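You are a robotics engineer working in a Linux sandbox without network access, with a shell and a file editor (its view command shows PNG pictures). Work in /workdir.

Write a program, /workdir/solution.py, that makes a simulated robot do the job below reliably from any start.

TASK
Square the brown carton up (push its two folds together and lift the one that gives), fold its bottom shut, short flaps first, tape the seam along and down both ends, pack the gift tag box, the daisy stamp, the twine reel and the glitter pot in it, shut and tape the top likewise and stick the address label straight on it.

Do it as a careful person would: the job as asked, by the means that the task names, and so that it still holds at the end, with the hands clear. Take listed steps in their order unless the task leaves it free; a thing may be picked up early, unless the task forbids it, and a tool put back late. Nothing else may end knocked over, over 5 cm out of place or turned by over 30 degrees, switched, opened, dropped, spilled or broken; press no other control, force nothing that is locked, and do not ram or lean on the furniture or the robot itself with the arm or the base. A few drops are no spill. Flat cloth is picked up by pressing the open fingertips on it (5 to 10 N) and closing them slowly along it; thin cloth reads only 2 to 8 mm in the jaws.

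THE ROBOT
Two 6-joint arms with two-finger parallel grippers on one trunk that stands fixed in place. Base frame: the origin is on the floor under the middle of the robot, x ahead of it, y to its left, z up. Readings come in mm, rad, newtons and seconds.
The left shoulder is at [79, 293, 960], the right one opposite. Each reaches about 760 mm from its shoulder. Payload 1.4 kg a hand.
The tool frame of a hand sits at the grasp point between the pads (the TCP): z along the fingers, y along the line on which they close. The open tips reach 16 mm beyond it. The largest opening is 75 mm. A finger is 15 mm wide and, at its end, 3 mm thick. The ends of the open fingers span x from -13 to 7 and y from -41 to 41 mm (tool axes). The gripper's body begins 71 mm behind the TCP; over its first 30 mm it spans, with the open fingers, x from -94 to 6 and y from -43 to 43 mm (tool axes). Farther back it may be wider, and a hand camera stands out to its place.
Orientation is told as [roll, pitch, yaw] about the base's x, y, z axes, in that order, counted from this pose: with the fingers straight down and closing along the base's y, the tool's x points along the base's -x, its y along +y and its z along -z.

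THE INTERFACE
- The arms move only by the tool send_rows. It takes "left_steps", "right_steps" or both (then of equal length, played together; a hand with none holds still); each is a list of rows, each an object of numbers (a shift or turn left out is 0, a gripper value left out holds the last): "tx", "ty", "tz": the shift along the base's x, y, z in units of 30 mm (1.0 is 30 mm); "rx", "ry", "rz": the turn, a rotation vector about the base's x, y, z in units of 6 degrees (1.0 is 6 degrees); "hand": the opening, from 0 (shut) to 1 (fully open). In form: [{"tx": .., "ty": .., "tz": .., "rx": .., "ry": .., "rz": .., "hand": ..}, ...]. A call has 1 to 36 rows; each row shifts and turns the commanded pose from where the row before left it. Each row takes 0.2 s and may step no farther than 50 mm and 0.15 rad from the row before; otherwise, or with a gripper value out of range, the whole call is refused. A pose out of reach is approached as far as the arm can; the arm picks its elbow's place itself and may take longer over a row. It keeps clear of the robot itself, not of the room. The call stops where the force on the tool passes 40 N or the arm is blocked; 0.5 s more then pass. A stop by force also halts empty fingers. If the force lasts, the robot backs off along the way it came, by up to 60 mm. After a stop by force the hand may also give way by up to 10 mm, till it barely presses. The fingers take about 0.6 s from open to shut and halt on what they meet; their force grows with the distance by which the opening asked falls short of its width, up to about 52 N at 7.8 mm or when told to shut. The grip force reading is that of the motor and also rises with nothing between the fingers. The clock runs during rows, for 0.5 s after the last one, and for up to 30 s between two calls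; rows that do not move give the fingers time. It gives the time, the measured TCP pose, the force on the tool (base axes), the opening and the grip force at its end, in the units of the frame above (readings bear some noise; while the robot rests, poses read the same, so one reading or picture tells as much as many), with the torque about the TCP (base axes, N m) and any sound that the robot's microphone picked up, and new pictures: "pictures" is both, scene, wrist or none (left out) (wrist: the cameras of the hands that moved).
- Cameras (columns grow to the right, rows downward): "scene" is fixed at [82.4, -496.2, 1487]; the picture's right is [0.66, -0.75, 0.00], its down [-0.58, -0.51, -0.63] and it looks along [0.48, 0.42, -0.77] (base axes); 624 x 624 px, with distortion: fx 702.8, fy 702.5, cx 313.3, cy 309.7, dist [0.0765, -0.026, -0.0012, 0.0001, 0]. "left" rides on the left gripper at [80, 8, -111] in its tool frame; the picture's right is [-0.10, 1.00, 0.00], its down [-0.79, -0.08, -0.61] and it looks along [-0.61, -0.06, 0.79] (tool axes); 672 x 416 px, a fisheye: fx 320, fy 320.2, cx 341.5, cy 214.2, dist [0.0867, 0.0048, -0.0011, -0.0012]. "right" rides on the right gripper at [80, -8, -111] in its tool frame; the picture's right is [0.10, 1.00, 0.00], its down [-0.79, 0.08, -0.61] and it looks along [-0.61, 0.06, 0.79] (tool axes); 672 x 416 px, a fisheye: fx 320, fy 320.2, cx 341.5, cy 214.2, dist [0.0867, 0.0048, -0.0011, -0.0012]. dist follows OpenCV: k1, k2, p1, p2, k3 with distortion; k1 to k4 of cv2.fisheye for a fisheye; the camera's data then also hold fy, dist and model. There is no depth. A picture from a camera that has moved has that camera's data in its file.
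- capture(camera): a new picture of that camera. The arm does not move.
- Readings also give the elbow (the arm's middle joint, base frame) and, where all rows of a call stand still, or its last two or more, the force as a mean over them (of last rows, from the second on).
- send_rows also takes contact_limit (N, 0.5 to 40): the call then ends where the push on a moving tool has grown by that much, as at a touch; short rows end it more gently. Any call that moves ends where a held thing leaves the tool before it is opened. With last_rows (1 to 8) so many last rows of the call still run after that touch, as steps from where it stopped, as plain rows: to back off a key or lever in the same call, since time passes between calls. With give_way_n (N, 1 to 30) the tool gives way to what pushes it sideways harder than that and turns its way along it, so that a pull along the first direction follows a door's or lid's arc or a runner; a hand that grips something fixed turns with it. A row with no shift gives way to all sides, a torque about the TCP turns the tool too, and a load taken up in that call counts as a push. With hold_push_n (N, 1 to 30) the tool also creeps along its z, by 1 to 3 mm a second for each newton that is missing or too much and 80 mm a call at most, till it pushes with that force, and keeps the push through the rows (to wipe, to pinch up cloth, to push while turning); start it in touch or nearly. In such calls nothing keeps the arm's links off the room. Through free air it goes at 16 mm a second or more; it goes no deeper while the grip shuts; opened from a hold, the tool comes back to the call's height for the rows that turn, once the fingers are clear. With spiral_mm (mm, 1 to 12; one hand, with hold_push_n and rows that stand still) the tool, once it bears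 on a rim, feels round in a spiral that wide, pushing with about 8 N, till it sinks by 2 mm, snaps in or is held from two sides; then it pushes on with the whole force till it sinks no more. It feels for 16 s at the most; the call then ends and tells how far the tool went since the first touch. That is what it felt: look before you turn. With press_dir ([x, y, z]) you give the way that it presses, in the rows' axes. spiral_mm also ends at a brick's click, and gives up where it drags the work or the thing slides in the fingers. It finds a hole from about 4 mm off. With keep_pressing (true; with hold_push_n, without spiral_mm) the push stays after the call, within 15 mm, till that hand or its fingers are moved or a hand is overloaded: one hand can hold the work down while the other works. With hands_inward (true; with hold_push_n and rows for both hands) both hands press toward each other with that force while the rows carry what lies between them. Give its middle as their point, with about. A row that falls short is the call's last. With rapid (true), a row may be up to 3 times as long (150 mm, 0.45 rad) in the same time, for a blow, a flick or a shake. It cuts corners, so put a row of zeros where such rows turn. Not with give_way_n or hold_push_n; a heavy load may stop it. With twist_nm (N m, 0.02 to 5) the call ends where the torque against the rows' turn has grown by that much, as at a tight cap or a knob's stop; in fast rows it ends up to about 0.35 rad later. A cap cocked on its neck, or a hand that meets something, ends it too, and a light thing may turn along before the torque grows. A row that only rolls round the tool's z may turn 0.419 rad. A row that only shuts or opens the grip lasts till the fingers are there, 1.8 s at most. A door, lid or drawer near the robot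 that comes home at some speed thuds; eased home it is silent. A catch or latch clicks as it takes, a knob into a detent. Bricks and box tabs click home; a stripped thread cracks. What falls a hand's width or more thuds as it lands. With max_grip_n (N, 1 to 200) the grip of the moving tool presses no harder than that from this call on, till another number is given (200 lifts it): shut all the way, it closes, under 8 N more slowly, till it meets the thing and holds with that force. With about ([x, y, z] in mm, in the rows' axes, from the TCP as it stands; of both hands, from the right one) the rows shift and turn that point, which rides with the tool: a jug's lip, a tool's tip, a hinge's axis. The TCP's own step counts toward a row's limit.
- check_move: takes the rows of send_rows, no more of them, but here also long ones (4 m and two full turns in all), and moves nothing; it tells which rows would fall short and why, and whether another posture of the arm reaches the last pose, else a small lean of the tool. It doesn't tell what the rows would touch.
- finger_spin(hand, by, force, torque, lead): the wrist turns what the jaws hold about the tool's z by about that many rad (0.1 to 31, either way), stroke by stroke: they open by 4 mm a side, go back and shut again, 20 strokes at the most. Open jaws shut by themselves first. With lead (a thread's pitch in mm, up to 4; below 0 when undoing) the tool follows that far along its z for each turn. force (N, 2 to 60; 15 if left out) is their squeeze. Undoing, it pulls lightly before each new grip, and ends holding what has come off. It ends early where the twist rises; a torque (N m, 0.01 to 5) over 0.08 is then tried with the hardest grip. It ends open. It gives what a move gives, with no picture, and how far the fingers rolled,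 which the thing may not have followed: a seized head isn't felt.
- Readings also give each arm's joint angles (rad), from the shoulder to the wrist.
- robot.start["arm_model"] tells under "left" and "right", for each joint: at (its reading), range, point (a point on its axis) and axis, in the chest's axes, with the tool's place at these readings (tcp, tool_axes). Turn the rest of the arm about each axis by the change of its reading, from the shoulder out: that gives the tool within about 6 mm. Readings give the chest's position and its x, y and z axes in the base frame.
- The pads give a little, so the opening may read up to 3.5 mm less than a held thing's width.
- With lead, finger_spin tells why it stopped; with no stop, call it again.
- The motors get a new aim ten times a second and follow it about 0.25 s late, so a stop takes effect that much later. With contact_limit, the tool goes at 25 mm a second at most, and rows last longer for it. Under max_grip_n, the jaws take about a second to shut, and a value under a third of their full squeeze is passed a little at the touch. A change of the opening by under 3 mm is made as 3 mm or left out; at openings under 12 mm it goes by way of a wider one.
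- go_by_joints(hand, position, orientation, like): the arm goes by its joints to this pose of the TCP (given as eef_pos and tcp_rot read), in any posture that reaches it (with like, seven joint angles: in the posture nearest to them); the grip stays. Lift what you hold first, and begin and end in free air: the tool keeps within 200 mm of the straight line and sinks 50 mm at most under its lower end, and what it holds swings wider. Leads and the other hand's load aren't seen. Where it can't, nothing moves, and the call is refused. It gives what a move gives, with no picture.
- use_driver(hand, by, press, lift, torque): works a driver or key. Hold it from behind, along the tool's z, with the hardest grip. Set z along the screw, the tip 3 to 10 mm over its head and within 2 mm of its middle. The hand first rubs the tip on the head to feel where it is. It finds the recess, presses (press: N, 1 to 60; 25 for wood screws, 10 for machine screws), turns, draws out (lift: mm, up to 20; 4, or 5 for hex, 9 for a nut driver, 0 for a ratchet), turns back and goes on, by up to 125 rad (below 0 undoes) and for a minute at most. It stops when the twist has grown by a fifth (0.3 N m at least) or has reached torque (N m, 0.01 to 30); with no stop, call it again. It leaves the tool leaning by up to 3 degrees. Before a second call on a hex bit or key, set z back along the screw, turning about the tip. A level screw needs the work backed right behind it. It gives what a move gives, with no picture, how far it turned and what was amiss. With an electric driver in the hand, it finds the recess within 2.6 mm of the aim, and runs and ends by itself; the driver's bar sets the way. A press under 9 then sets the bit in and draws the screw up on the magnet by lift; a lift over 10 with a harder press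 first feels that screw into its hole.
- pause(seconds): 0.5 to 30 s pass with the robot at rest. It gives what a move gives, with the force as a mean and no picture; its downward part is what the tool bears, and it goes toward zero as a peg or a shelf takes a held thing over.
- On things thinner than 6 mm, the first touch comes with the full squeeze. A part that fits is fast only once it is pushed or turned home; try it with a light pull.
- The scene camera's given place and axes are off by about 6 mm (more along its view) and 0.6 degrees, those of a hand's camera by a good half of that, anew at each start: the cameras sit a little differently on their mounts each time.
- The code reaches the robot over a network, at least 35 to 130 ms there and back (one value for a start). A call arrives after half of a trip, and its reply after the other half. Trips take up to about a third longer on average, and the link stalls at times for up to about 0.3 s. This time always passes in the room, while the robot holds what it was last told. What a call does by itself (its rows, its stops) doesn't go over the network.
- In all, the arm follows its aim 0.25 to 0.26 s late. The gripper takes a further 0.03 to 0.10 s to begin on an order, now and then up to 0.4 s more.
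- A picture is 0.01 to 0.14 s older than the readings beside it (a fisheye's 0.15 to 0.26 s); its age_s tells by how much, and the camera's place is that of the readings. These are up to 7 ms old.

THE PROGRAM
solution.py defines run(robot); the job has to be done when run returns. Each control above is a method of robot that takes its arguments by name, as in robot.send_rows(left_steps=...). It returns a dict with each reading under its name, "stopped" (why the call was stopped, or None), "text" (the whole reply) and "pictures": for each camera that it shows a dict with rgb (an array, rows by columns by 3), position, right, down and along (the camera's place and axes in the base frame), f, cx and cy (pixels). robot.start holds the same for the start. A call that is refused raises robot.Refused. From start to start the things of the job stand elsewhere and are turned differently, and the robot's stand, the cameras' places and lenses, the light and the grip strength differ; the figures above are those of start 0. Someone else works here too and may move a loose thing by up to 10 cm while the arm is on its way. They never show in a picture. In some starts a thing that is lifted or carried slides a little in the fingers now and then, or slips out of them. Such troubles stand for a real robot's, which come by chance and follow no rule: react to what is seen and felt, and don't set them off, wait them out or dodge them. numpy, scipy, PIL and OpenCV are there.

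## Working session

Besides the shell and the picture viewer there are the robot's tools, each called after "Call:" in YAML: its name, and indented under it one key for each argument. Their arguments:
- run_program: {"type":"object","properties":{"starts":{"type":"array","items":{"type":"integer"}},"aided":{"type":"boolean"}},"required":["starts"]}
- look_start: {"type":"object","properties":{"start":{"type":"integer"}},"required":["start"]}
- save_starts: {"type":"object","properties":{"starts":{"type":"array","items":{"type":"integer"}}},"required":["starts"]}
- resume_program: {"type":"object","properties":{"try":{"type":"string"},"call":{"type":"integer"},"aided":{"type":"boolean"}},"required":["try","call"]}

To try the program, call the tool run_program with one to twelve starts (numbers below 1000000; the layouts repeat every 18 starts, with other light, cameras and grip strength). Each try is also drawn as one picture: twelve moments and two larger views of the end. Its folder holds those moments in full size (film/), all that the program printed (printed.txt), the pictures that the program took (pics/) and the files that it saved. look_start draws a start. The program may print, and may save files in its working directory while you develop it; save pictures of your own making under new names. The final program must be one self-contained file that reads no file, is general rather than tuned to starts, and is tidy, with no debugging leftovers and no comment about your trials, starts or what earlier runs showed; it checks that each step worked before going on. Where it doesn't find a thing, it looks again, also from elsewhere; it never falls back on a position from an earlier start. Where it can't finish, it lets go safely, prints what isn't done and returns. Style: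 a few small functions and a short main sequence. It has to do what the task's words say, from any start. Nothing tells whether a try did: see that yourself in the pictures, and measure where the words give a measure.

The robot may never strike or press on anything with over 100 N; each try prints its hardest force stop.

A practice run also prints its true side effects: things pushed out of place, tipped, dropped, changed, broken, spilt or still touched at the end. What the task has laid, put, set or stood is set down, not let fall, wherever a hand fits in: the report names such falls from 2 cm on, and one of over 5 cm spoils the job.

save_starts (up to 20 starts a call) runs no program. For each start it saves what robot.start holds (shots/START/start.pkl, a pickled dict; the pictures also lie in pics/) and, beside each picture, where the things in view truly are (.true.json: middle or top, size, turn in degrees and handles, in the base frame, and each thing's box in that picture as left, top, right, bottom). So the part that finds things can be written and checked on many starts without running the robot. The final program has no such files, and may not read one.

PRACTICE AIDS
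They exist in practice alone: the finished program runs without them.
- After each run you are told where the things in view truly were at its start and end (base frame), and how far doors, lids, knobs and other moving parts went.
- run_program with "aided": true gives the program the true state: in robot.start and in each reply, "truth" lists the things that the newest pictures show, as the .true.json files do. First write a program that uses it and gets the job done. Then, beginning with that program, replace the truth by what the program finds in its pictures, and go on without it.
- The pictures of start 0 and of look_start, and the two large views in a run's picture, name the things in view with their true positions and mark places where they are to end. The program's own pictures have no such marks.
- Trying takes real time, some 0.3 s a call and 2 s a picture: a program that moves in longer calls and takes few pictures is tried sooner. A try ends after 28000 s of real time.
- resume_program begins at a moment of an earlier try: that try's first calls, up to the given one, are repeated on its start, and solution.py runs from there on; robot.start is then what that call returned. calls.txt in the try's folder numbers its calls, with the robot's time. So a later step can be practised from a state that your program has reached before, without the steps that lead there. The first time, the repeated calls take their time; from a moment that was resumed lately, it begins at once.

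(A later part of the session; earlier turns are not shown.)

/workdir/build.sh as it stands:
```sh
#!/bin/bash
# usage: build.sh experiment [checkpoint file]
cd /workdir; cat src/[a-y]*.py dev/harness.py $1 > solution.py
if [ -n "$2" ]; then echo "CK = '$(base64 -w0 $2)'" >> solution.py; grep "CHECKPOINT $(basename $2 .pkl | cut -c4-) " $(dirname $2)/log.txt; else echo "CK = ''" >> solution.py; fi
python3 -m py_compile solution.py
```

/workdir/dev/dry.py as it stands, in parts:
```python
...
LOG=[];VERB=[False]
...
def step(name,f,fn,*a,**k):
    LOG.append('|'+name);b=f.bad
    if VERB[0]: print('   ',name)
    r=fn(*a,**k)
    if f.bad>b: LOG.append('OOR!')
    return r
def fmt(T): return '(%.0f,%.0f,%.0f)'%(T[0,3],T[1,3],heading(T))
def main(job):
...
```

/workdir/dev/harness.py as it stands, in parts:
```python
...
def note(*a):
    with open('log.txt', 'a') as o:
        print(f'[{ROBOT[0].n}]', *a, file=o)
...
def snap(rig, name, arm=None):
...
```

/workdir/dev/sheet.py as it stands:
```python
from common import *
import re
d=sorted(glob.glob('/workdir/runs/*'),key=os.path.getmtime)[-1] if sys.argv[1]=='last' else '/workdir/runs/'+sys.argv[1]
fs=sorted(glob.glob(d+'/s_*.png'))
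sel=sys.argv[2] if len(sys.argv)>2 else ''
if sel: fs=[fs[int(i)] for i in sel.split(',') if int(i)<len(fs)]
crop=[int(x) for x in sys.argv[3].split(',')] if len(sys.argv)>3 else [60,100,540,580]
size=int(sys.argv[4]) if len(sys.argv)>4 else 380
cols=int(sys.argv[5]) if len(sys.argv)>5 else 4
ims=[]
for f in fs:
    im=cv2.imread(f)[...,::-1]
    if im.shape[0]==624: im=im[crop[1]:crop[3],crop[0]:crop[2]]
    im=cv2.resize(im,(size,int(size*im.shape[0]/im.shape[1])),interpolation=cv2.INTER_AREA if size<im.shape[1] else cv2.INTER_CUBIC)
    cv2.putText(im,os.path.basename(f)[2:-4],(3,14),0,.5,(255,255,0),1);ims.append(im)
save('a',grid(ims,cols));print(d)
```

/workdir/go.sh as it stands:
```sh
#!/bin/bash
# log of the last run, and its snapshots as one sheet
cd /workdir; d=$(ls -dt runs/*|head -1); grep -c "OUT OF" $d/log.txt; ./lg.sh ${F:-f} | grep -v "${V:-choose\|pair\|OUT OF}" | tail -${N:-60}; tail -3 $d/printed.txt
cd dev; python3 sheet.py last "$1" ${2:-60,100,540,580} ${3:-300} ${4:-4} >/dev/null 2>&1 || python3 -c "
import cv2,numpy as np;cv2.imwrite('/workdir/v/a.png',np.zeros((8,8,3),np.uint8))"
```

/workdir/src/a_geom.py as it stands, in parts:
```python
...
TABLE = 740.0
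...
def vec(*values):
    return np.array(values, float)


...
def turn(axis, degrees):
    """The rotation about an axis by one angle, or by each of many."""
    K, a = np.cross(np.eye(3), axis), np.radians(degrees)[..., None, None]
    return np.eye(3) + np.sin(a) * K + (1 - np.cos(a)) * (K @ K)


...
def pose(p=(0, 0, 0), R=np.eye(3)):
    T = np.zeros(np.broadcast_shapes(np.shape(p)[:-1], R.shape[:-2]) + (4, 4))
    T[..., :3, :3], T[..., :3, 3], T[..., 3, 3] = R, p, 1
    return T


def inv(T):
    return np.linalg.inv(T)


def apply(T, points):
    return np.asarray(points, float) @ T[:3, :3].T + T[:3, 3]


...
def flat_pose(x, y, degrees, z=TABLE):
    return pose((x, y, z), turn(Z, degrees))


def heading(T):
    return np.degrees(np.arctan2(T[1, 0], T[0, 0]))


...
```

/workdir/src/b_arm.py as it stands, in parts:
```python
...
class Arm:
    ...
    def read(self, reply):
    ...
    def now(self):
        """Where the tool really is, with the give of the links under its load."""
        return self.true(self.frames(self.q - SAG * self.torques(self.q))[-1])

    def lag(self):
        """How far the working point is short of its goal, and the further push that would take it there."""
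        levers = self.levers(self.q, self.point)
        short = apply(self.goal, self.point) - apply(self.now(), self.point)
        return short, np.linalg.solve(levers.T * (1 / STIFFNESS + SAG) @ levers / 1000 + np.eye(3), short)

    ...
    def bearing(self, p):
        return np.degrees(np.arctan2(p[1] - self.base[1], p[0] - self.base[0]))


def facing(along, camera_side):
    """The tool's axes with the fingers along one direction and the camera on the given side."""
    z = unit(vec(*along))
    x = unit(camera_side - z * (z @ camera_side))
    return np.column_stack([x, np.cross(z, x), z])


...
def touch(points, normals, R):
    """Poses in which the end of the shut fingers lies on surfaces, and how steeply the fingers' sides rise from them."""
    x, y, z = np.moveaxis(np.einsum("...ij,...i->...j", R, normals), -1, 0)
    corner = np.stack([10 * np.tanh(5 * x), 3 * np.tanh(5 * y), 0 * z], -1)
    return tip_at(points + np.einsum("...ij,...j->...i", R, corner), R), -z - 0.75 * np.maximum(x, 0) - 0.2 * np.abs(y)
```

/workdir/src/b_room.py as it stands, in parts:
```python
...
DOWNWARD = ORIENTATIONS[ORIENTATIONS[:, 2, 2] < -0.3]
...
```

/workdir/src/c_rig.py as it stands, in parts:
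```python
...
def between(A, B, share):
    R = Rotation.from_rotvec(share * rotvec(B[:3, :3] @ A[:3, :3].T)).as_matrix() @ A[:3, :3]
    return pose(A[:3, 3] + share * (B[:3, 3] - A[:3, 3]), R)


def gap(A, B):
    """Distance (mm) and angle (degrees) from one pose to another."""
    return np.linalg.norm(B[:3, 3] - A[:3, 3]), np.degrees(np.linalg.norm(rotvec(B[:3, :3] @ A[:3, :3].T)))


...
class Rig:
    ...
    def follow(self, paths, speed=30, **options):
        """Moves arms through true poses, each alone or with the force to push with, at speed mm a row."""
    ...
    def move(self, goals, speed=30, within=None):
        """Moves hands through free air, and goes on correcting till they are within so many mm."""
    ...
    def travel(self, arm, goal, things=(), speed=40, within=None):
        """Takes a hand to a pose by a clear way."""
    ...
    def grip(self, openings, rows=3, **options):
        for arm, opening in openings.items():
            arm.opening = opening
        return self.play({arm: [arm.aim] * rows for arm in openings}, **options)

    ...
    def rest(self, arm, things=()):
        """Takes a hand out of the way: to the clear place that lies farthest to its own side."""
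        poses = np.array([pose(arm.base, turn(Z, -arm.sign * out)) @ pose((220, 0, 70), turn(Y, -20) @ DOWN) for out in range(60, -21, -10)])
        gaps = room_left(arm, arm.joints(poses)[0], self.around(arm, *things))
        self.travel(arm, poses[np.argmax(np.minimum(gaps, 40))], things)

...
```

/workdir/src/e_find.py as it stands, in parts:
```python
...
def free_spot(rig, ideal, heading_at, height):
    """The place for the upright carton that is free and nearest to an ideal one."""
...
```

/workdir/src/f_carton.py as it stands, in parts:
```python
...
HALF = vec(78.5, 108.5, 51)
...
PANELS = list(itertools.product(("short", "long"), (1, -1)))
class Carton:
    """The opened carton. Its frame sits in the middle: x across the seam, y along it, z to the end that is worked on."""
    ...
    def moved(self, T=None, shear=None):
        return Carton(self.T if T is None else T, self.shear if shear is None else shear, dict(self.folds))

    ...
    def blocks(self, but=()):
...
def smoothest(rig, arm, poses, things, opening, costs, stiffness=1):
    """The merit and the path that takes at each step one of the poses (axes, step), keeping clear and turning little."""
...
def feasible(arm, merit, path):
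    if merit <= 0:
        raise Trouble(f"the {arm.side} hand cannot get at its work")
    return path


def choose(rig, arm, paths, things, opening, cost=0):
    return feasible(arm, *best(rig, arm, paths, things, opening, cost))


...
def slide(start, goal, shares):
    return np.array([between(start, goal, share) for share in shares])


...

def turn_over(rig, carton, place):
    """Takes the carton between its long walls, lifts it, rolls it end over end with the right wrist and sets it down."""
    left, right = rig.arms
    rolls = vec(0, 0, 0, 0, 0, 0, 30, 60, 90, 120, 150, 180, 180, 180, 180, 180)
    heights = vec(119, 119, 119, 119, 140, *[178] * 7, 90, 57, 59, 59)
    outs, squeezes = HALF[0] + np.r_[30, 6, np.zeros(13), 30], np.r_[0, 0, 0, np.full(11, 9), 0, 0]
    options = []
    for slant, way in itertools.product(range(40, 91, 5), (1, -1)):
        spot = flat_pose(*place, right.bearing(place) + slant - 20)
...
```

```bash
cd /workdir; cat dev/harness.py dev/e7.py dev/dry.py dev/d1.py dev/d2.py dev/common.py lg.sh; ls start0 start0/pics; ls runs | tail -30
```

```text
# ---- development harness
import pickle, json, os, time, traceback
np.set_printoptions(precision=1, suppress=True, linewidth=200)
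import sys, types, base64, io
MOD = sys.modules['job'] = types.ModuleType('job')
for _n, _c in list(globals().items()):
    if isinstance(_c, type) and _c.__module__ == __name__:
        _c.__module__ = 'job'; setattr(MOD, _n, _c)
class Counted:
    def __init__(self, robot, n=0):
        self._r, self.n, self.start, self.Refused, self.last, self.t = robot, n, robot.start, robot.Refused, robot.start, 0
        self.shots = []
    def __getattr__(self, name):
        f = getattr(self._r, name)
        def g(**kw):
            self.n += 1
            r = f(**kw)
            self.last = r; self.t = r.get('t', self.t)
            with open('trace.txt', 'a') as o:
                o.write(f"{self.n} t={self.t} {name} {[(k, len(v) if 'steps' in k else v) for k, v in kw.items()]} stopped={r.get('stopped')} " + ' '.join(f"{s[0].upper()} {r.get(s+'_eef_pos')} F{r.get(s+'_wrist_force')} w{r.get(s+'_gripper_width')}" for s in ('left', 'right') if s+'_steps' in kw) + ' ' + ' | '.join(l for l in r['text'].split('\n') if not any(l.startswith(w) for w in ('t:', 'left_', 'right_', 'chest', 'left joints allow', 'right joints allow', 'taken'))) + '\n')
            return r
        return g
ROBOT = [None]
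def note(*a):
    with open('log.txt', 'a') as o:
        print(f'[{ROBOT[0].n}]', *a, file=o)
def checkpoint(rig, name):
    r, rig.robot = rig.robot, None
    reply, rig.reply = rig.reply, None
    pickle.dump((r.n, rig), open(f'ck_{name}.pkl', 'wb'))
    rig.robot, rig.reply = r, reply
    note('CHECKPOINT', name, 't', r.t)
def begin(robot):
    if not CK:
        ROBOT[0] = Counted(robot)
        return Rig(ROBOT[0])
    n, rig = pickle.loads(base64.b64decode(CK))
    rig.robot = ROBOT[0] = Counted(robot, n)
    rig.take(robot.pause(seconds=0.5)); ROBOT[0].n += 1
    return rig
def things(rig):
    return {t['name'].replace('brown carton ', ''): t for t in rig.robot.last.get('truth', [])}
def snap(rig, name, arm=None):
    v = rig.look(arm)
    k = len([f for f in os.listdir('.') if f.startswith('s_') and f.endswith('.png')])
    cv2.imwrite(f's_{k:02d}_{name}.png', v.rgb[..., ::-1])
    T = things(rig)
    pickle.dump(dict(view=v.__dict__, truth=T, arms={a.side: (a.now(), a.q, a.width) for a in rig.arms}), open(f's_{k:02d}_{name}.pkl', 'wb'))
    c = T.get('brown carton')
    note(name, (c['centre'], c['yaw'], c['tilt']) if c else '', ' '.join(f"{''.join(w[0] for w in n.split()[:2])}{t['now']:.0f}" for n, t in sorted(T.items(), key=lambda i: i[0].split()[1:]) if 'now' in t),
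         '| L', apply(rig.left.now(), TIP), rig.left.force, 'R', apply(rig.right.now(), TIP), rig.right.force)
    return v

def state(rig, name):
    rig.take(rig.robot.pause(seconds=0.5))
    T = things(rig); c = T.get('brown carton')
    note(name, (c['centre'], c['yaw'], c['tilt']) if c else '', ' '.join(f"{''.join(w[0] for w in n.split()[:2])}{t['now']:.1f}" for n, t in sorted(T.items(), key=lambda i: i[0].split()[1:]) if 'now' in t),
         '| L', apply(rig.left.now(), TIP), np.array(rig.reply['left_mean force']), 'R', apply(rig.right.now(), TIP), np.array(rig.reply['right_mean force']))
def wall(rig):
    T = things(rig)
    return T['left wall']['now'] if 'left wall' in T else T['right wall']['now'] if 'right wall' in T else 180 - T['back wall']['now']

def joints_log(rig):
    out=[]
    for a in rig.arms:
        fr=a.frames(a.q); p=fr[-1][:3,3]; F=np.array(rig.reply.get(a.side+'_mean force',a.force)); M=np.array(rig.reply[a.side+'_torque'])
        tau=[(f[:3,:3]@ax)@(np.cross((p-f[:3,3])/1000,F)+M) for f,ax in zip(fr,AXES)]
        out.append((a.side,a.joints(a.aim)[0]-a.q,np.array(tau)))
    with open('joints.pkl','ab') as o: pickle.dump(out,o)

OFFSET=vec(-9,-2,0)
def furnish_dev(rig):
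    m=rig.mat
    rig.room=dict(table=[block(m,(-245,-900,-200),(500,640,0))],wall=[block(m,(-1500,630,-700),(700,900,1500))],
      trunk=[block(np.eye(4),(-300,-400,0),(150,400,900)),block(np.eye(4),(-900,-900,1380),(1200,900,1900))],
      leaflet=[block(m@pose((160,0,0),turn(Y,42)),(0,-230,0),(150,230,360))],
      feeder=[block(flat_pose(596,103,0),(-85,-62,0),(62,62,78))],tray=[block(flat_pose(371,123,0),(-92,-92,0),(92,92,14)),block(flat_pose(371,123,0),(-72,-72,0),(72,72,40))],
      cloth=[block(m,(70,400,0),(330,630,130))],bin=[block(m,(130,-700,0),(400,-430,100))],
      gun=[block(flat_pose(446,-527,0),(-155,-30,0),(-20,0,48)),block(flat_pose(446,-527,0),(-30,-62,0),(155,67,58))])
def upgrade(rig):
    fresh=Arm('left')
    for a in rig.arms:
        for k,v in fresh.__dict__.items(): a.__dict__.setdefault(k,v)
def true_carton(rig):
    """Frame from the truth: x from the back wall to the front wall."""
    T=things(rig); return {k:vec(*T[k]['centre'])+OFFSET for k in ('brown carton','back wall','left wall','right wall') if k in T}

def weigh(rig, arm, n=2):
    T, out = arm.goal, []
    for dz in (20, -20) * n:
        rig.follow({arm: [pose((0, 0, dz)) @ T, T]}, speed=10)
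        rig.take(rig.robot.pause(seconds=1)); out.append(np.r_[rig.reply[arm.side + '_mean force'], np.array(rig.reply[arm.side + '_torque']) * 100])
    return np.mean(out, 0)
def true_gun(rig):
    g = things(rig).get('blue tape gun')
    return g and (g['centre'], g['yaw'], g['tilt'], g.get('handles'))
def aim_camera(rig, arm, target, far=220, things=(), prefer=None):
    mount = inv(arm.reading) @ View(rig.robot.capture(camera=arm.side)['pictures'][arm.side]).told
    look = ORIENTATIONS @ mount[:3, :3] @ unit(vec(0, -0.45, 1))
    Ts = pose(target - look * far - ORIENTATIONS @ mount[:3, 3], ORIENTATIONS)
    marks = rate(arm, Ts[:, None], rig.around(arm, *things), touching=False)
    best = np.argmax(np.where(marks > 3, look @ unit(vec(*prefer)) + marks / 200, -9))
    rig.travel(arm, Ts[best], things)
def truth_front(rig):
    rig.look(); T = things(rig); c = T['brown carton']
    a = wall(rig) if any('wall' in k for k in T) else 90
    return flat_pose(*(vec(*c['centre']) + OFFSET)[:2], c['yaw'] + 90), a - 90
def truth_frame(rig):
    """Sets the standing carton's frame and shear from the truth."""
    F, shear = truth_front(rig)
    z = things(rig)['brown carton']['centre'][2]
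    rig.carton.T, rig.carton.shear = pose((z - TABLE) * Z) @ F @ pose(turn(Z, shear) @ X * 76.75), shear
    note('carton', rig.carton.T[:3, 3], heading(rig.carton.T).round(1), round(shear, 1))
def brief(rig, *more):
    T = things(rig); c = T.get('brown carton')
    note(*([c['centre'], c['yaw'], c['tilt']] if c else []), ' '.join(f"{''.join(w[0] for w in n.split()[:2])}{t['now']:.0f}" for n, t in sorted(T.items(), key=lambda i: i[0].split()[1:]) if 'now' in t and abs(t['now']) > 2 and n not in ('right wall', 'back wall')), *more)
def gunlog(rig, name, g2):
    R = rig.right; G = R.now() @ inv(g2); t = things(rig).get('blue tape gun'); C = inv(rig.carton.T)
    note(name, 'roller', apply(C @ G, ROLLER), 'gun err', t and vec(*t['centre']) + OFFSET - G[:3, 3], t and t['tilt'], 'F', R.force, rig.left.force, 'new', [(n, x['centre'], x.get('size')) for n, x in things(rig).items() if 'tape' in n and 'gun' not in n], rig.reply.get('sound'))
def heard(rig):
    return ''.join(l[6:] for l in rig.reply['text'].split('\n') if l.startswith('heard:'))
def gunlog(rig, name, g2):
    R = rig.right; G = inv(rig.carton.T) @ R.now() @ inv(g2); c = things(rig).get('brown carton')
    note(name, 'roller', apply(G, ROLLER), 'th %.0f' % (np.degrees(np.arctan2(G[2, 0], G[1, 0])) % 360), 'F', R.force, c and (c['centre'], c['yaw'], c['tilt']), heard(rig))
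def roll_to(rig, g2, y, z, th, fy, fz, left=None, speed=6):
    C = rig.carton.T; L, R = rig.arms
    paths = {R: [(C @ gun_on_seam(y, z, th) @ g2, C[:3, :3] @ vec(0, fy, fz))]}
    if left is not None: paths[L] = [(L.goal, C[:3, :3] @ vec(0, -0.6 * fy, -left))]
    s = rig.follow(paths, speed=speed)
    gunlog(rig, f'({y},{z},{th},{fy},{fz}){s or ""}', g2)
def locate_truth(rig, carton):
    rig.look(); T = things(rig); c = T['brown carton']; p = vec(*c['centre']) + OFFSET; old = carton.T
    if abs(old[2, 2]) > 0.7:
        h = heading(old) + wrap(c['yaw'] + 90 - heading(old), 180)
        shear = carton.shear if not any('wall' in k for k in T) else wall(rig) - 90
        if carton.folds['long', 1, -1] > 45 or carton.folds['short', 1, 1] > 45 and abs(shear) > 10: shear = 0
        carton.T = min([flat_pose(*p[:2], h, p[2]) @ pose(turn(Z, shear) @ X * 76.75 * s) for s in (1, -1)], key=lambda F: gap(F, old)[0]); carton.shear = shear
    else:
        h0 = np.degrees(np.arctan2(-old[0, 1], old[1, 1])); h = h0 + wrap(c['yaw'] + 90 - h0, 180)
        carton.T = pose((*p[:2], old[2, 3]), turn(Z, h - h0) @ old[:3, :3])
    note('locate', carton.T[:3, 3], 'h %.1f shear %.1f' % (heading(carton.T), carton.shear), 'moved %.1f %.1f' % gap(old, carton.T), 'tilt', c['tilt'])
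if 'locate' not in globals(): locate = locate_truth
def truth_goods(rig):
    rig.look(); T = things(rig)
    return {n: flat_pose(*(vec(*T[n]['centre']) + OFFSET)[:2], T[n]['yaw'], T[n]['foot_top_z'][0]) for n in GOODS if n in T}
def stage(rig, name):
    """Whether a stage has still to be run; saves a checkpoint before it."""
    done = rig.__dict__.setdefault('done', [])
    if name in done: return False
    checkpoint(rig, name); done.append(name)
    if name == STOP: raise SystemExit
    return True
STOP='stand'
def job(rig):
    L,R=rig.arms
    if stage(rig,'open'):
        L.accept();R.accept()
        rig.G=flat_pose(446,-527,0,769)
        furnish(rig,rig.G,flat_pose(570,103,0,815),flat_pose(371,123,0),flat_pose(659,-195,0))
        rig.A=free_spot(rig,(400,-80),lambda p:R.bearing(p)-20,127)
        rig.B=free_spot(rig,(450,-70),lambda p:R.bearing(p)+27,127)
        front,_=truth_front(rig)
        open_up(rig,front)
        rig.carton=c=lying(*truth_front(rig))
        stand_up(rig,c,rig.A@pose(R=turn(Z,-c.shear/3)))
        locate(rig,c)
    c=rig.carton
    if stage(rig,'square'):
        square(rig,c,rig.A)
        let_go(rig,L)
        locate(rig,c)
    if stage(rig,'fold'):
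        fold_end(rig,c,rig.B)
    if stage(rig,'long'):
        for side in (1,-1):
            fold_long(rig,c,side)
            locate(rig,c)
        rig.rest(L,c.blocks())
    if stage(rig,'gun'):
        rig.g1,rig.G2=plan_regrasp(rig,rig.G)
        lift_gun(rig,rig.G,rig.g1,c.blocks());lay_gun(rig,rig.G2,rig.g1,c.blocks());lift_gun(rig,rig.G2,WORK_GRIP,c.blocks())
    if stage(rig,'tape'):
        tape(rig,c)
        lay_gun(rig,rig.G2,WORK_GRIP,c.blocks())
        rig.rest(R,c.blocks())
        snap(rig,'taped');locate(rig,c)
        aim_camera(rig,L,apply(c.T,(0,108,30)),200,c.blocks(),apply(c.T,(0,-1,-.5))-c.T[:3,3]);snap(rig,'end',L);rig.rest(L,c.blocks())
    if stage(rig,'tip'):
        turn_over(rig,c,free_spot(rig,(480,-60),lambda p:R.bearing(p)+50,53)[:2,3])
        locate(rig,c)
    if stage(rig,'stand'):
        rig.P=free_spot(rig,(430,-240),R.bearing,53)
        stand_up(rig,c,rig.P);locate(rig,c);snap(rig,'stood')
    if stage(rig,'pack'):
        rig.rest(R,c.blocks());rig.rest(L,c.blocks())
        places,packed=truth_goods(rig),{}
        for n in GOODS:
            pack(rig,R,c,n,places,packed);locate(rig,c);note(truth_goods(rig).get(n))
    stage(rig,'top')
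def run(robot):
    rig=begin(robot); upgrade(rig)
    try: job(rig)
    except SystemExit: pass
    except Trouble as e: note('TROUBLE',e); snap(rig,'trouble')
"""Kinematic rehearsal of the job's steps in all layouts."""
from common import *
from fake import Fake
import time,traceback
g=load();globals().update(g)
LAY=pickle.load(open('layouts.pkl','rb'))
def true_layout(s):
    d=dict(LAY[s]);t=truth(s)
    mat=d['mat']
    if s==13: mat=d['mat']=pose((0,0,0))@mat
    off=vec(-10,-2,0)
    def P(n,z,dy=90):
        return flat_pose(*(vec(*t[n]['centre'])+off)[:2],heading(mat)+wrap(t[n]['yaw']+dy-heading(mat),180),z)
    if 'address label' in t: d['label']=P('address label',815)
    else: d['label']=mat@pose((80,310,75))
    if 'picking tray' in t: d['tray']=P('picking tray',740)
    else: d['tray']=mat@pose((-100,320,0))
    return d
LOG=[];VERB=[False]
def setup(s):
    d=true_layout(s)
    g['note']=(lambda *a:print('     ',*a)) if VERB[0] else (lambda *a:None)
    for n in ('snap','brief','state','checkpoint','locate','gunlog'): g[n]=lambda *a,**k:None
    def best(rig,arm,paths,things,opening,cost=0):
        blocks=[p for gr in rig.room.values() for p in gr]+list(things)
        marks=g['rate'](arm,paths,blocks,opening);merits=np.where(marks>0,100+marks-cost,marks);k=np.argmax(merits)
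        best.last[id(paths[k].base) if 0 else merits[k]]=marks[k]
        if VERB[0]:
            print('      best',arm.side,(marks>0).sum(),'/',len(marks),'mark %.1f'%marks[k],'along',(paths[k,1,:3,2]*100).round(),'cam',(paths[k,1,:3,0]*100).round())
            if marks[k]<=0:
                q,m=arm.joints(paths[k])
                if m.min()<0.04: print('        limit at step',m.argmin(),np.degrees(q[m.argmin()]).round())
                else:
                    gaps=np.array([room_left(arm,q,[b],opening,True) for b in blocks]);b,i=np.unravel_index(gaps.argmin(),gaps.shape)
                    c,r=balls(arm,q,opening);ball=(distances(c,[blocks[b]])-r)[i];ball[[0,1,2,3,16,17,18,19]]+=12
                    print('        step',i,'block',b,blocks[b][1]*2,'ball',ball.argmin(),'of',len(ball),c[i,ball.argmin()].round())
        return merits[k],paths[k]
    best.last={}
    def feasible(arm,merit,path):
        LOG.append('%s%.0f'%(arm.side[0],best.last.get(merit,merit)) + ('!' if merit<=0 else ''));return path
    def route2(arm,goal,blocks,want=14):
        try: return route(arm,goal,blocks,want)
        except Trouble: LOG.append('NOWAY'+arm.side[0]+'!');return [arm.joints(goal)[0]]
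    g['best'],g['feasible'],g['route']=best,feasible,route2
    poses={a:pose((270,y,1010),turn(Y,-15)@DOWN) for a,y in (('left',300),('right',-300))}
    f=Fake(g,poses);rig=Rig(f);rig.mat=d['mat']
    furnish(rig,d['gun'],d['label'],d['tray'],d['leaflet'])
    return rig,d,f
def step(name,f,fn,*a,**k):
    LOG.append('|'+name);b=f.bad
    if VERB[0]: print('   ',name)
    r=fn(*a,**k)
    if f.bad>b: LOG.append('OOR!')
    return r
def fmt(T): return '(%.0f,%.0f,%.0f)'%(T[0,3],T[1,3],heading(T))
def main(job):
    ss=[int(x) for x in sys.argv[1].split(',')] if len(sys.argv)>1 and sys.argv[1]!='all' else range(18)
    VERB[0]=len(sys.argv)>2 and sys.argv[2]=='v'
    def one(s):
        LOG.clear();rig,d,f=setup(s);t=time.time()
        try: job(rig,d,f)
        except Trouble as e: LOG.append('TROUBLE '+str(e))
        print(s,' '.join(LOG),'t%.0f cpu%.0f'%(f.t,time.time()-t),flush=True)
    ss=list(ss)
    if len(ss)>1 and os.fork()==0:
        for s in ss[1::2]: one(s)
        os._exit(0)
    for s in (ss[::2] if len(ss)>1 else ss): one(s)
    if len(ss)>1: os.wait()
from dry import *
def job(rig,d,f):
    L,R=rig.arms
    front=flat_pose(*d['flat'][:2,3],heading(d['flat']))
    grip,G2=step('regrasp',f,plan_regrasp,rig,d['gun'])
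    step('open',f,open_up,rig,front)
    c=lying(front@pose(-60*Y),-50.)
    A=free_spot(rig,(400,-80),lambda p:R.bearing(p)-20,127)
    B=free_spot(rig,(450,-70),lambda p:R.bearing(p)+27,127)
    LOG.append('A'+fmt(A)+' B'+fmt(B))
    step('stand',f,stand_up,rig,c,A@pose(R=turn(Z,-c.shear/3)))
    step('square',f,square,rig,c,A)
    let_go(rig,L)
    step('fold',f,fold_end,rig,c,B);step("long",f,fold_long,rig,c,1);fold_long(rig,c,-1)
    rig.rest(L,c.blocks())
    step('gun',f,lift_gun,rig,d['gun'],grip,c.blocks());lay_gun(rig,G2,grip,c.blocks());lift_gun(rig,G2,WORK_GRIP,c.blocks())
    step('tape',f,tape,rig,c)
    step('lay',f,lay_gun,rig,G2,WORK_GRIP,c.blocks())
    step('tip',f,tip_over,rig,c,A)
    arm=L if heading(rig.mat)>20 else R
    P=free_spot(rig,(400,150) if arm is L else (430,-240),lambda p:arm.bearing(p),53)
    LOG.append('P'+fmt(P))
    step('stand',f,stand_up,rig,c,P)
    rig.rest(R,c.blocks());rig.rest(L,c.blocks())
    places={n:d['tray']@pose((x,y,4),turn(Z,90)) for n,(x,y) in zip(GOODS,((42,38),(-42,-42),(-42,42),(42,-47)))};packed={}
    for n in GOODS: step(n[:3],f,pack,rig,arm,c,n,places,packed)
    rig.rest(L,c.blocks())
    A=pose(-74*Z)@A;B=pose(-74*Z)@B
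    way=step('drag',f,hold_flap,rig,R,c,'short',-1,A);rig.follow({R:way});c.T=A
    step('fold',f,fold_end,rig,c,B);step("long",f,fold_long,rig,c,1);fold_long(rig,c,-1)
    rig.rest(L,c.blocks());lift_gun(rig,G2,WORK_GRIP,c.blocks())
    step('tape',f,tape,rig,c)
main(job)
from dry import *
def job(rig,d,f):
    L,R=rig.arms
    B=free_spot(rig,(450,-70),lambda p:R.bearing(p)+27,127)
    LOG.append(' B'+fmt(B))
    c=Carton(B)
    for k in PANELS: c.folds[(*k,1)]=90
    rig.rest(L,c.blocks());rig.rest(R,c.blocks())
    S=free_spot(rig,(480,-60),lambda p:R.bearing(p)+50,53);LOG.append(' S'+fmt(S))
    step('tip',f,turn_over,rig,c,S[:2,3]);LOG.append(fmt(c.T))
main(job)
import sys,glob,pickle,json,os
sys.path.insert(0,'/workdir')
def load(*parts):
    g={}
    for f in sorted(glob.glob('/workdir/src/*.py')):
        if not parts or os.path.basename(f)[0] in parts:
            exec(compile(open(f).read(),f,'exec'),g)
    return g
import numpy as np,cv2
def start(s): return pickle.load(open(f'/workdir/shots/{s}/start.pkl','rb'))
def truth(s):
    seen={}
    for c in ['scene','left','right']:
        for t in json.load(open(f'/workdir/shots/{s}/pics/000_{c}.true.json'))['things']: seen[t['name']]=t
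    return seen
def pic(path):
    d=json.load(open(path[:-4]+'.json')); d['rgb']=cv2.imread(path)[...,::-1].copy(); return d
def save(name,im,f=1):
    if im.ndim==2: im=np.dstack([im]*3)
    if f!=1: im=cv2.resize(im,None,fx=f,fy=f,interpolation=cv2.INTER_CUBIC if f>1 else cv2.INTER_AREA)
    cv2.imwrite('/workdir/v/'+name+'.png',np.clip(im,0,255).astype(np.uint8)[...,::-1])
def grid(ims,cols):
    h=max(i.shape[0] for i in ims);w=max(i.shape[1] for i in ims)
    ims=[np.pad(i if i.ndim==3 else np.dstack([i]*3),((0,h-i.shape[0]),(0,w-i.shape[1]),(0,0))) for i in ims]
    while len(ims)%cols: ims.append(ims[0]*0)
    return np.vstack([np.hstack(ims[i:i+cols]) for i in range(0,len(ims),cols)])
np.set_printoptions(precision=2,suppress=True,linewidth=160)
def lastrun(): return sorted(glob.glob('/workdir/runs/*'),key=os.path.getmtime)[-1]
def snapview(View,run,k):
    d=lastrun() if run=='last' else '/workdir/runs/'+run
    s=pickle.load(open(sorted(glob.glob(d+'/s_*.pkl'))[k],'rb')); v=View.__new__(View); v.__dict__.update(s['view']); v.info=s; return v
#!/bin/bash
d=$(ls -dt /workdir/runs/* | head -1); echo $d
if [ "$1" = f ]; then sed 's/array//g' $d/log.txt; else sed 's/ [lrbf][bt]-\?[0-9.]\+//g; s/array//g' $d/log.txt; fi | sed 's/  */ /g; s/\[ /[/g; s/\.0,/,/g' | cut -c1-420
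start0:
pics

start0/pics:
000_left.json
000_left.png
000_right.json
000_right.png
000_scene.json
000_scene.png
048_start16
049_start16
050_start16
051_start16
052_start16
053_start16
054_start16
055_start16
056_start16
057_start16
058_start16
059_start16
060_start16
061_start16
062_start16
063_start16
064_start16
065_start16
066_start16
067_start16
068_start16
069_start16
070_start16
071_start16
072_start16
073_start16
074_start16
075_start16
076_start16
077_start16
```

View /workdir/start0/pics/000_scene.png

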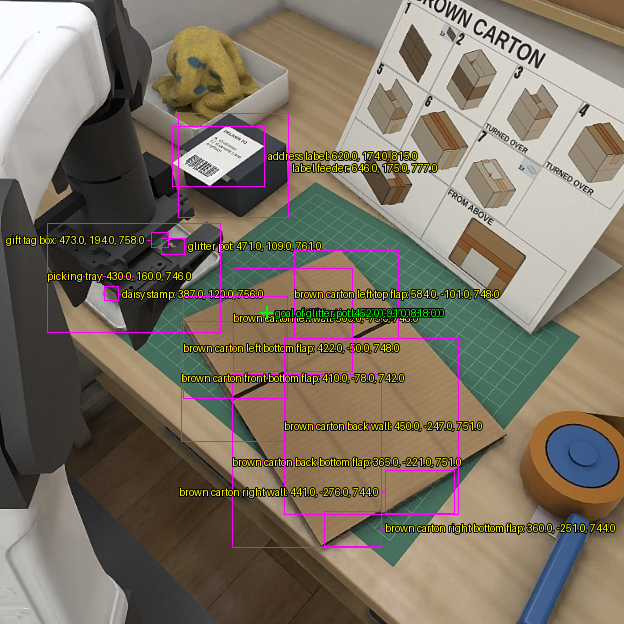

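```bash
cd /workdir; python3 - <<'E'
s=open('src/f_carton.py').read()
i=s.index('def turn_over')
s=s[:i]+'''def quarter_turn(rig, carton, spot, way, heights):
    """Takes the carton between its long walls, lifts it, rolls it by a quarter with the right wrist and sets it on the spot."""
    left, right = rig.arms
    start = carton.T @ pose(-8 * Z)
    level = flat_pose(*start[:2, 3], heading(start), start[2, 3])
    rolls = vec(0, 0, 0, 0, 0, 0, 30, 60, 90, 90, 90, 90, 90)
    outs, squeezes = HALF[0] + np.r_[30, 6, np.zeros(10), 30], np.r_[0, 0, 0, np.full(8, 9), 0, 0]
    axles = slide(level, spot, np.r_[0, 0, 0, 0, 0, 0.3, 0.6, 0.9, np.ones(5)])
    axles[:, 2, 3] = TABLE + np.interp(range(13), (3, 5, 7, 10, 11), (*heights, heights[-1] - 3, heights[-1])[:1] + (heights[1], heights[1], heights[2] - 3, heights[2]))
    turned = axles @ pose(R=turn(X, way * rolls))
    stages, normals = carton.moved(turned @ inv(level) @ carton.T), axles[:, :3, 0]
    paths, costs = [], []
    for side, lean, middle in itertools.product((1, -1), range(40, 91, 5), range(0, 91, 15)):
        axes = turn(X, -way * middle) @ turn(Y, -lean) @ facing(-Z, side * X)
        paths.append(touch(apply(turned[0], (0, 0, 0)) * 0 + axles[:, :3, 3] - outs[:, None] * normals, -normals, turned[:, :3, :3] @ axes)[0])
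        costs.append(abs(lean - 60) / 10)
    plans = {right: choose(rig, right, np.array(paths), stages.blocks(), 0.7, np.array(costs))}
    poses, slopes = touch(axles[:, :3, 3] + outs[:, None] * normals, normals, DOWNWARD[:, None])
    plans[left] = feasible(left, *smoothest(rig, left, poses, stages.blocks(), 0, 10 * np.maximum(0.2 - slopes, 0), 5))
    rig.grip({left: 0, right: 0.7})
    for arm, plan in plans.items():
        rig.travel(arm, plan[0], carton.blocks(), within=2)
    rig.move({arm: plan[1] for arm, plan in plans.items()}, speed=12, within=2)
    paths = {arm: list(zip(plan, arm.sign * squeezes[:, None] * normals)) for arm, plan in plans.items()}
    for part in (slice(2, 4), slice(4, 6), slice(6, 9), slice(9, 11), slice(11, None)):
        rig.follow({arm: path[part] for arm, path in paths.items()}, speed=12)
        snap(rig, "turn")
        note(*[(arm.lag()[0], gap(arm.goal, arm.now())[1].round(1)) for arm in rig.arms])
    carton.T = stages.T[-1]


def turn_over(rig, carton, spot, way=1):
    """Turns the carton end over end, so that it stands on its taped bottom."""
    quarter_turn(rig, carton, between(carton.T, spot, 0.6), way, (119, 178, 108))
    quarter_turn(rig, carton, spot, way, (108, 140, 61))
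    carton.T = spot
    carton.folds = {(kind, side * (-1 if kind == "short" else 1), -end): angle for (kind, side, end), angle in carton.folds.items()}
'''
s=s.replace('''np.interp(range(13), (3, 5, 7, 10, 11), (*heights, heights[-1] - 3, heights[-1])[:1] + (heights[1], heights[1], heights[2] - 3, heights[2]))''','''np.interp(range(13), (3, 5, 7, 10, 11), vec(*heights)[[0, 1, 1, 2, 2]] - (0, 0, 0, 3, 0))''')
s=s.replace("apply(turned[0], (0, 0, 0)) * 0 + ","")
open('src/f_carton.py','w').write(s)
E
cat > dev/d2.py <<'E'
from dry import *
def job(rig,d,f):
    L,R=rig.arms
    B=free_spot(rig,(450,-70),lambda p:R.bearing(p)+27,127)
    LOG.append(' B'+fmt(B))
    for way in (1,-1):
        c=Carton(B)
        for k in PANELS: c.folds[(*k,1)]=90
        rig.rest(L,c.blocks());rig.rest(R,c.blocks())
        step('tip',f,turn_over,rig,c,pose(-74*Z)@B,way)
main(job)
E
cd dev; OMP_NUM_THREADS=1 python3 d2.py all
```

```text
0  B(451,-84,56) |tip r4 l82 r3 l79 |tip r3 l82 r3 l79 t130 cpu3
1  B(440,-71,58) |tip r3 l82 r3 l74 |tip r3 l82 r3 l74 t129 cpu3
3  B(448,-85,56) |tip r3 l82 r3 l76 |tip r3 l82 r3 l77 t129 cpu3
2  B(452,-68,58) |tip r4 l82 r4 l75 |tip r4 l82 r4 l75 t134 cpu4
4  B(482,-120,50) |tip r4 l80 r4 l73 |tip r4 l81 r4 l75 t129 cpu3
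5  B(574,45,61) |tip r5 l76 r5 l77 |tip r5 l80 r5 l80 t137 cpu5
6  B(451,-68,58) |tip r4 l82 r4 l74 |tip r4 l82 r4 l74 t132 cpu3
7  B(449,-118,52) |tip r3 l81 r2 l70 |tip r2 l81 r2 l75 t126 cpu4
8  B(452,-130,50) |tip r3 l80 r2 l65 |tip r2 l80 r2 l71 t126 cpu3
9  B(449,-69,58) |tip r4 l82 r4 l74 |tip r4 l82 r4 l74 t130 cpu4
10  B(400,-86,59) |tip r3 l82 r1 l78 |tip r3 l82 r2 l78 t124 cpu4
11  B(464,-89,55) |tip r4 l81 r4 l79 |tip r4 l81 r4 l79 t133 cpu3
12  B(448,-68,58) |tip r4 l82 r4 l81 |tip r4 l82 r4 l81 t130 cpu4
13  B(544,-3,59) |tip r5 l80 r5 l80 |tip r5 l81 r5 l80 t140 cpu5
14  B(575,47,61) |tip r5 l76 r5 l77 |tip r5 l80 r5 l80 t137 cpu5
15  B(465,-124,50) |tip r3 l80 r3 l76 |tip r3 l81 r3 l76 t128 cpu3
16  B(449,-125,51) |tip r3 l81 r3 l66 |tip r2 l81 r2 l72 t126 cpu3
17  B(453,-125,51) |tip r3 l80 r2 l65 |tip r2 l80 r2 l71 t127 cpu4
```

```bash
cd /workdir; sed -i 's|turn_over(rig,c,free_spot(rig,(480,-60),lambda p:R.bearing(p)+50,53)\[:2,3\])|turn_over(rig,c,pose(-74*Z)@rig.B)|' dev/e7.py; ./build.sh dev/e7.py runs/069_start16/ck_tip.pkl
```

```text
[349] CHECKPOINT tip t 561.4
```

Call:
resume_program:
  try: "runs/069_start16"
  call: 349
  aided: true

```text
start 16: the program ran to its end; ended at 602 s after 24 calls; force stops 0; side effects: carton front bottom is still touched; picture: runs/078_start16/film.png
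truly, at the start (base frame, mm): brown carton middle [425.0, -140.0, 742.0], turned -90.0 degrees; gift tag box middle [422.0, 160.0, 758.0], turned -90.0 degrees; brown carton inside top [380.0, -140.0, 818.0], turned -90.0 degrees; daisy stamp middle [338.0, 83.0, 756.0], turned -90.0 degrees; twine reel middle [338.0, 167.0, 761.0], turned -90.0 degrees; glitter pot middle [422.0, 75.0, 761.0], turned -90.0 degrees; address label middle [579.0, 105.0, 815.0], turned -90.0 degrees; brown carton left bottom flap middle [340.0, -110.0, 748.0], turned to 0.0 degrees (shut 90.0, open 0.0); brown carton front bottom flap middle [336.0, -140.0, 742.0], turned to 0.0 degrees (shut 90.0, open 0.0); picking tray middle [380.0, 125.0, 746.0], turned -90.0 degrees; brown carton left wall middle [425.0, -110.0, 748.0], turned to 2.0 degrees (shut 90.0, open 0.0); brown carton back bottom flap middle [336.0, -290.0, 751.0], turned to 0.0 degrees (shut 90.0, open 0.0); brown carton left top flap middle [510.0, -110.0, 748.0], turned to 0.0 degrees (shut 90.0, open 0.0); brown carton back wall middle [425.0, -290.0, 751.0], turned to 178.0 degrees (shut 90.0, open 0.0); brown carton front top flap middle [514.0, -140.0, 742.0], turned to 0.0 degrees (shut 90.0, open 0.0); brown carton right bottom flap middle [340.0, -320.0, 744.0], turned to -0.0 degrees (shut 90.0, open 0.0)
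truly, at the end (base frame, mm): brown carton middle [412.0, -218.0, 866.0], turned -49.0 degrees; gift tag box middle [422.0, 161.0, 758.0], turned -90.0 degrees; brown carton inside top [470.0, -168.0, 911.0], turned -49.0 degrees; daisy stamp middle [338.0, 84.0, 756.0], turned -90.0 degrees; twine reel middle [338.0, 168.0, 761.0], turned -90.0 degrees; glitter pot middle [422.0, 76.0, 761.0], turned -90.0 degrees; address label middle [579.0, 105.0, 815.0], turned -90.0 degrees; brown carton front bottom flap middle [441.0, -193.0, 917.0], turned to 90.2 degrees (shut 90.0, open 0.0); brown carton left bottom flap middle [425.0, -120.0, 913.0], turned to 89.9 degrees (shut 90.0, open 0.0); brown carton back bottom flap middle [503.0, -147.0, 917.0], turned to 90.2 degrees (shut 90.0, open 0.0); brown carton back wall middle [532.0, -122.0, 866.0], turned to 92.6 degrees (shut 90.0, open 0.0); brown carton right bottom flap middle [518.0, -221.0, 913.0], turned to 89.9 degrees (shut 90.0, open 0.0); brown carton back top flap middle [529.0, -125.0, 778.0], turned to 6.1 degrees (shut 90.0, open 0.0); brown carton left wall middle [402.0, -90.0, 866.0], turned to 87.4 degrees (shut 90.0, open 0.0); brown carton right wall middle [543.0, -251.0, 866.0], turned to 87.4 degrees (shut 90.0, open 0.0); label feeder middle [605.0, 105.0, 777.0], turned -90.0 degrees
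truly, parts that move: brown carton left bottom flap turns from 90 (shut) to 0 (open) degrees: 0 at the start, 0 to 90 on the way, 89.9 at the end; brown carton front bottom flap turns from 90 (shut) to 0 (open) degrees: 0 at the start, 0 to 90.2 on the way, 90.2 at the end; brown carton left wall turns from 90 (shut) to 0 (open) degrees: 2 at the start, 2 to 87.5 on the way, 87.4 at the end; brown carton back bottom flap turns from 90 (shut) to 0 (open) degrees: 0 at the start, 0 to 90.3 on the way, 90.2 at the end; brown carton left top flap turns from 90 (shut) to 0 (open) degrees: 0 at the start, -1.2 to 0 on the way, -1.2 at the end; brown carton back wall turns from 90 (shut) to 0 (open) degrees: 178 at the start, 92.5 to 178 on the way, 92.6 at the end; brown carton front top flap turns from 90 (shut) to 0 (open) degrees: 0 at the start, -10.8 to 18 on the way, -6 at the end; brown carton right bottom flap turns from 90 (shut) to 0 (open) degrees: -0 at the start, -0 to 90 on the way, 89.9 at the end
```

```bash
cd /workdir; V=zzz N=45 ./go.sh "" 100,40,560,500 300 5
```

```text
0
/workdir/runs/078_start16
[350] CHECKPOINT tip t 0
[350] choose right 7 of 154 mark 3.0 cost 0.0 along [73. 52.9 -43.3] cam [3.3 -66.1 -75. ]
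[350] smooth left 0 19.9 [7.8 6.8 5.7 5.7 5.6 5.5 5.5 5.6 5.8 5.9 5.9 5.9 7.7] along [6.5 -86.4 -50. 6.5 -86.4 -50. ] cam [-99.7 -3.7 -6.5]
[362] turn ([416, -190, 866.0], -38, 90) bb90 fb90 lb90 rb90 ft1 bt0 bw92 lw88 rw88 | L [513.6 -71.6 855.4] [8.5 6.8 -0.2] R [409.1 -198.3 850.3] [-7.5 -8.5 -1.9]
[362] (([3.6, 3.7, 1.7]), np.float64(0.5)) (([1.7, -1.7, 1.3]), np.float64(0.4))
[364] turn ([414, -188, 866.0], -45, 90) fb90 bb90 lb90 rb90 ft1 bt0 lt-0 bw93 lw88 rw88 | L [513.6 -70.3 913. ] [5.4 5.6 -2. ] R [406.2 -193.3 912.5] [-4.5 -6. -4.8]
[364] (([2. , 3.5, 3.1]), np.float64(0.4)) (([2.7, -5.3, -1.9]), np.float64(1.6))
[366] turn ([387, -216, 866.0], -43, 90) fb90 bb90 rb90 lb90 bt3 ft-3 lt-0 rt1 bw93 lw87 rw87 | L [469.5 -97.2 917.2] [5.5 -2.4 4. ] R [423.2 -185.1 953.8] [0.2 -1.5 14. ]
[366] (([42.1, 32.9, -25.4]), np.float64(10.8)) (([-28.1, -3.2, -64.4]), np.float64(17.0))
[368] turn ([394, -208, 865.0], -43, 90) fb90 bb90 rb90 lb90 bt11 lt-0 ft-11 rt1 bw93 lw87 rw87 | L [476.9 -91.8 913.3] [-0.9 6.7 9.6] R [414. -179. 953.1] [-7.4 0. 34.9]
[368] (([34.6, 27.6, -70.2]), np.float64(14.0)) (([-19. , -9.3, -112.4]), np.float64(23.0))
[370] turn ([369, -234, 862.0], -46, 88) fb90 rb90 bb90 lb90 bt-1 ft18 rt1 bw93 rw87 lw87 | L [526.4 -37.1 841.4] [1.5 0.8 -1.1] R [400.8 -206.9 959.1] [-3.6 -0.5 36.3]
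[370] (([3.8, -3.7, 4.7]), np.float64(2.0)) (([-24.4, -4.9, -115.4]), np.float64(18.2))
[370] choose right 4 of 154 mark 2.0 cost 0.0 along [73.4 52.3 -43.3] cam [2.8 -66.1 -75. ]
[370] smooth left 1 33.7 [8. 6.9 5.6 5.6 5.5 5.5 5.5 5.5 5.6 3.9 3.9 3.9 3.5] along [6.5 -86.4 -50. 18.8 -74.3 -64.3] cam [-92.3 9. -37.4]
[372] TROUBLE the right arm was stopped on its way: stopped in row 18 (right hand): the arm was blocked (hand on something outside); the commanded pose is now the measured one
[373] trouble ([412, -218, 866.0], -49, 90) fb90 lb90 bb90 rb90 bt6 bw93 lw87 rw87 | L [526.7 -37.3 840.2] [0.2 0.2 0.4] R [421.7 -183. 952.8] [-0.2 1. -0.3]
```

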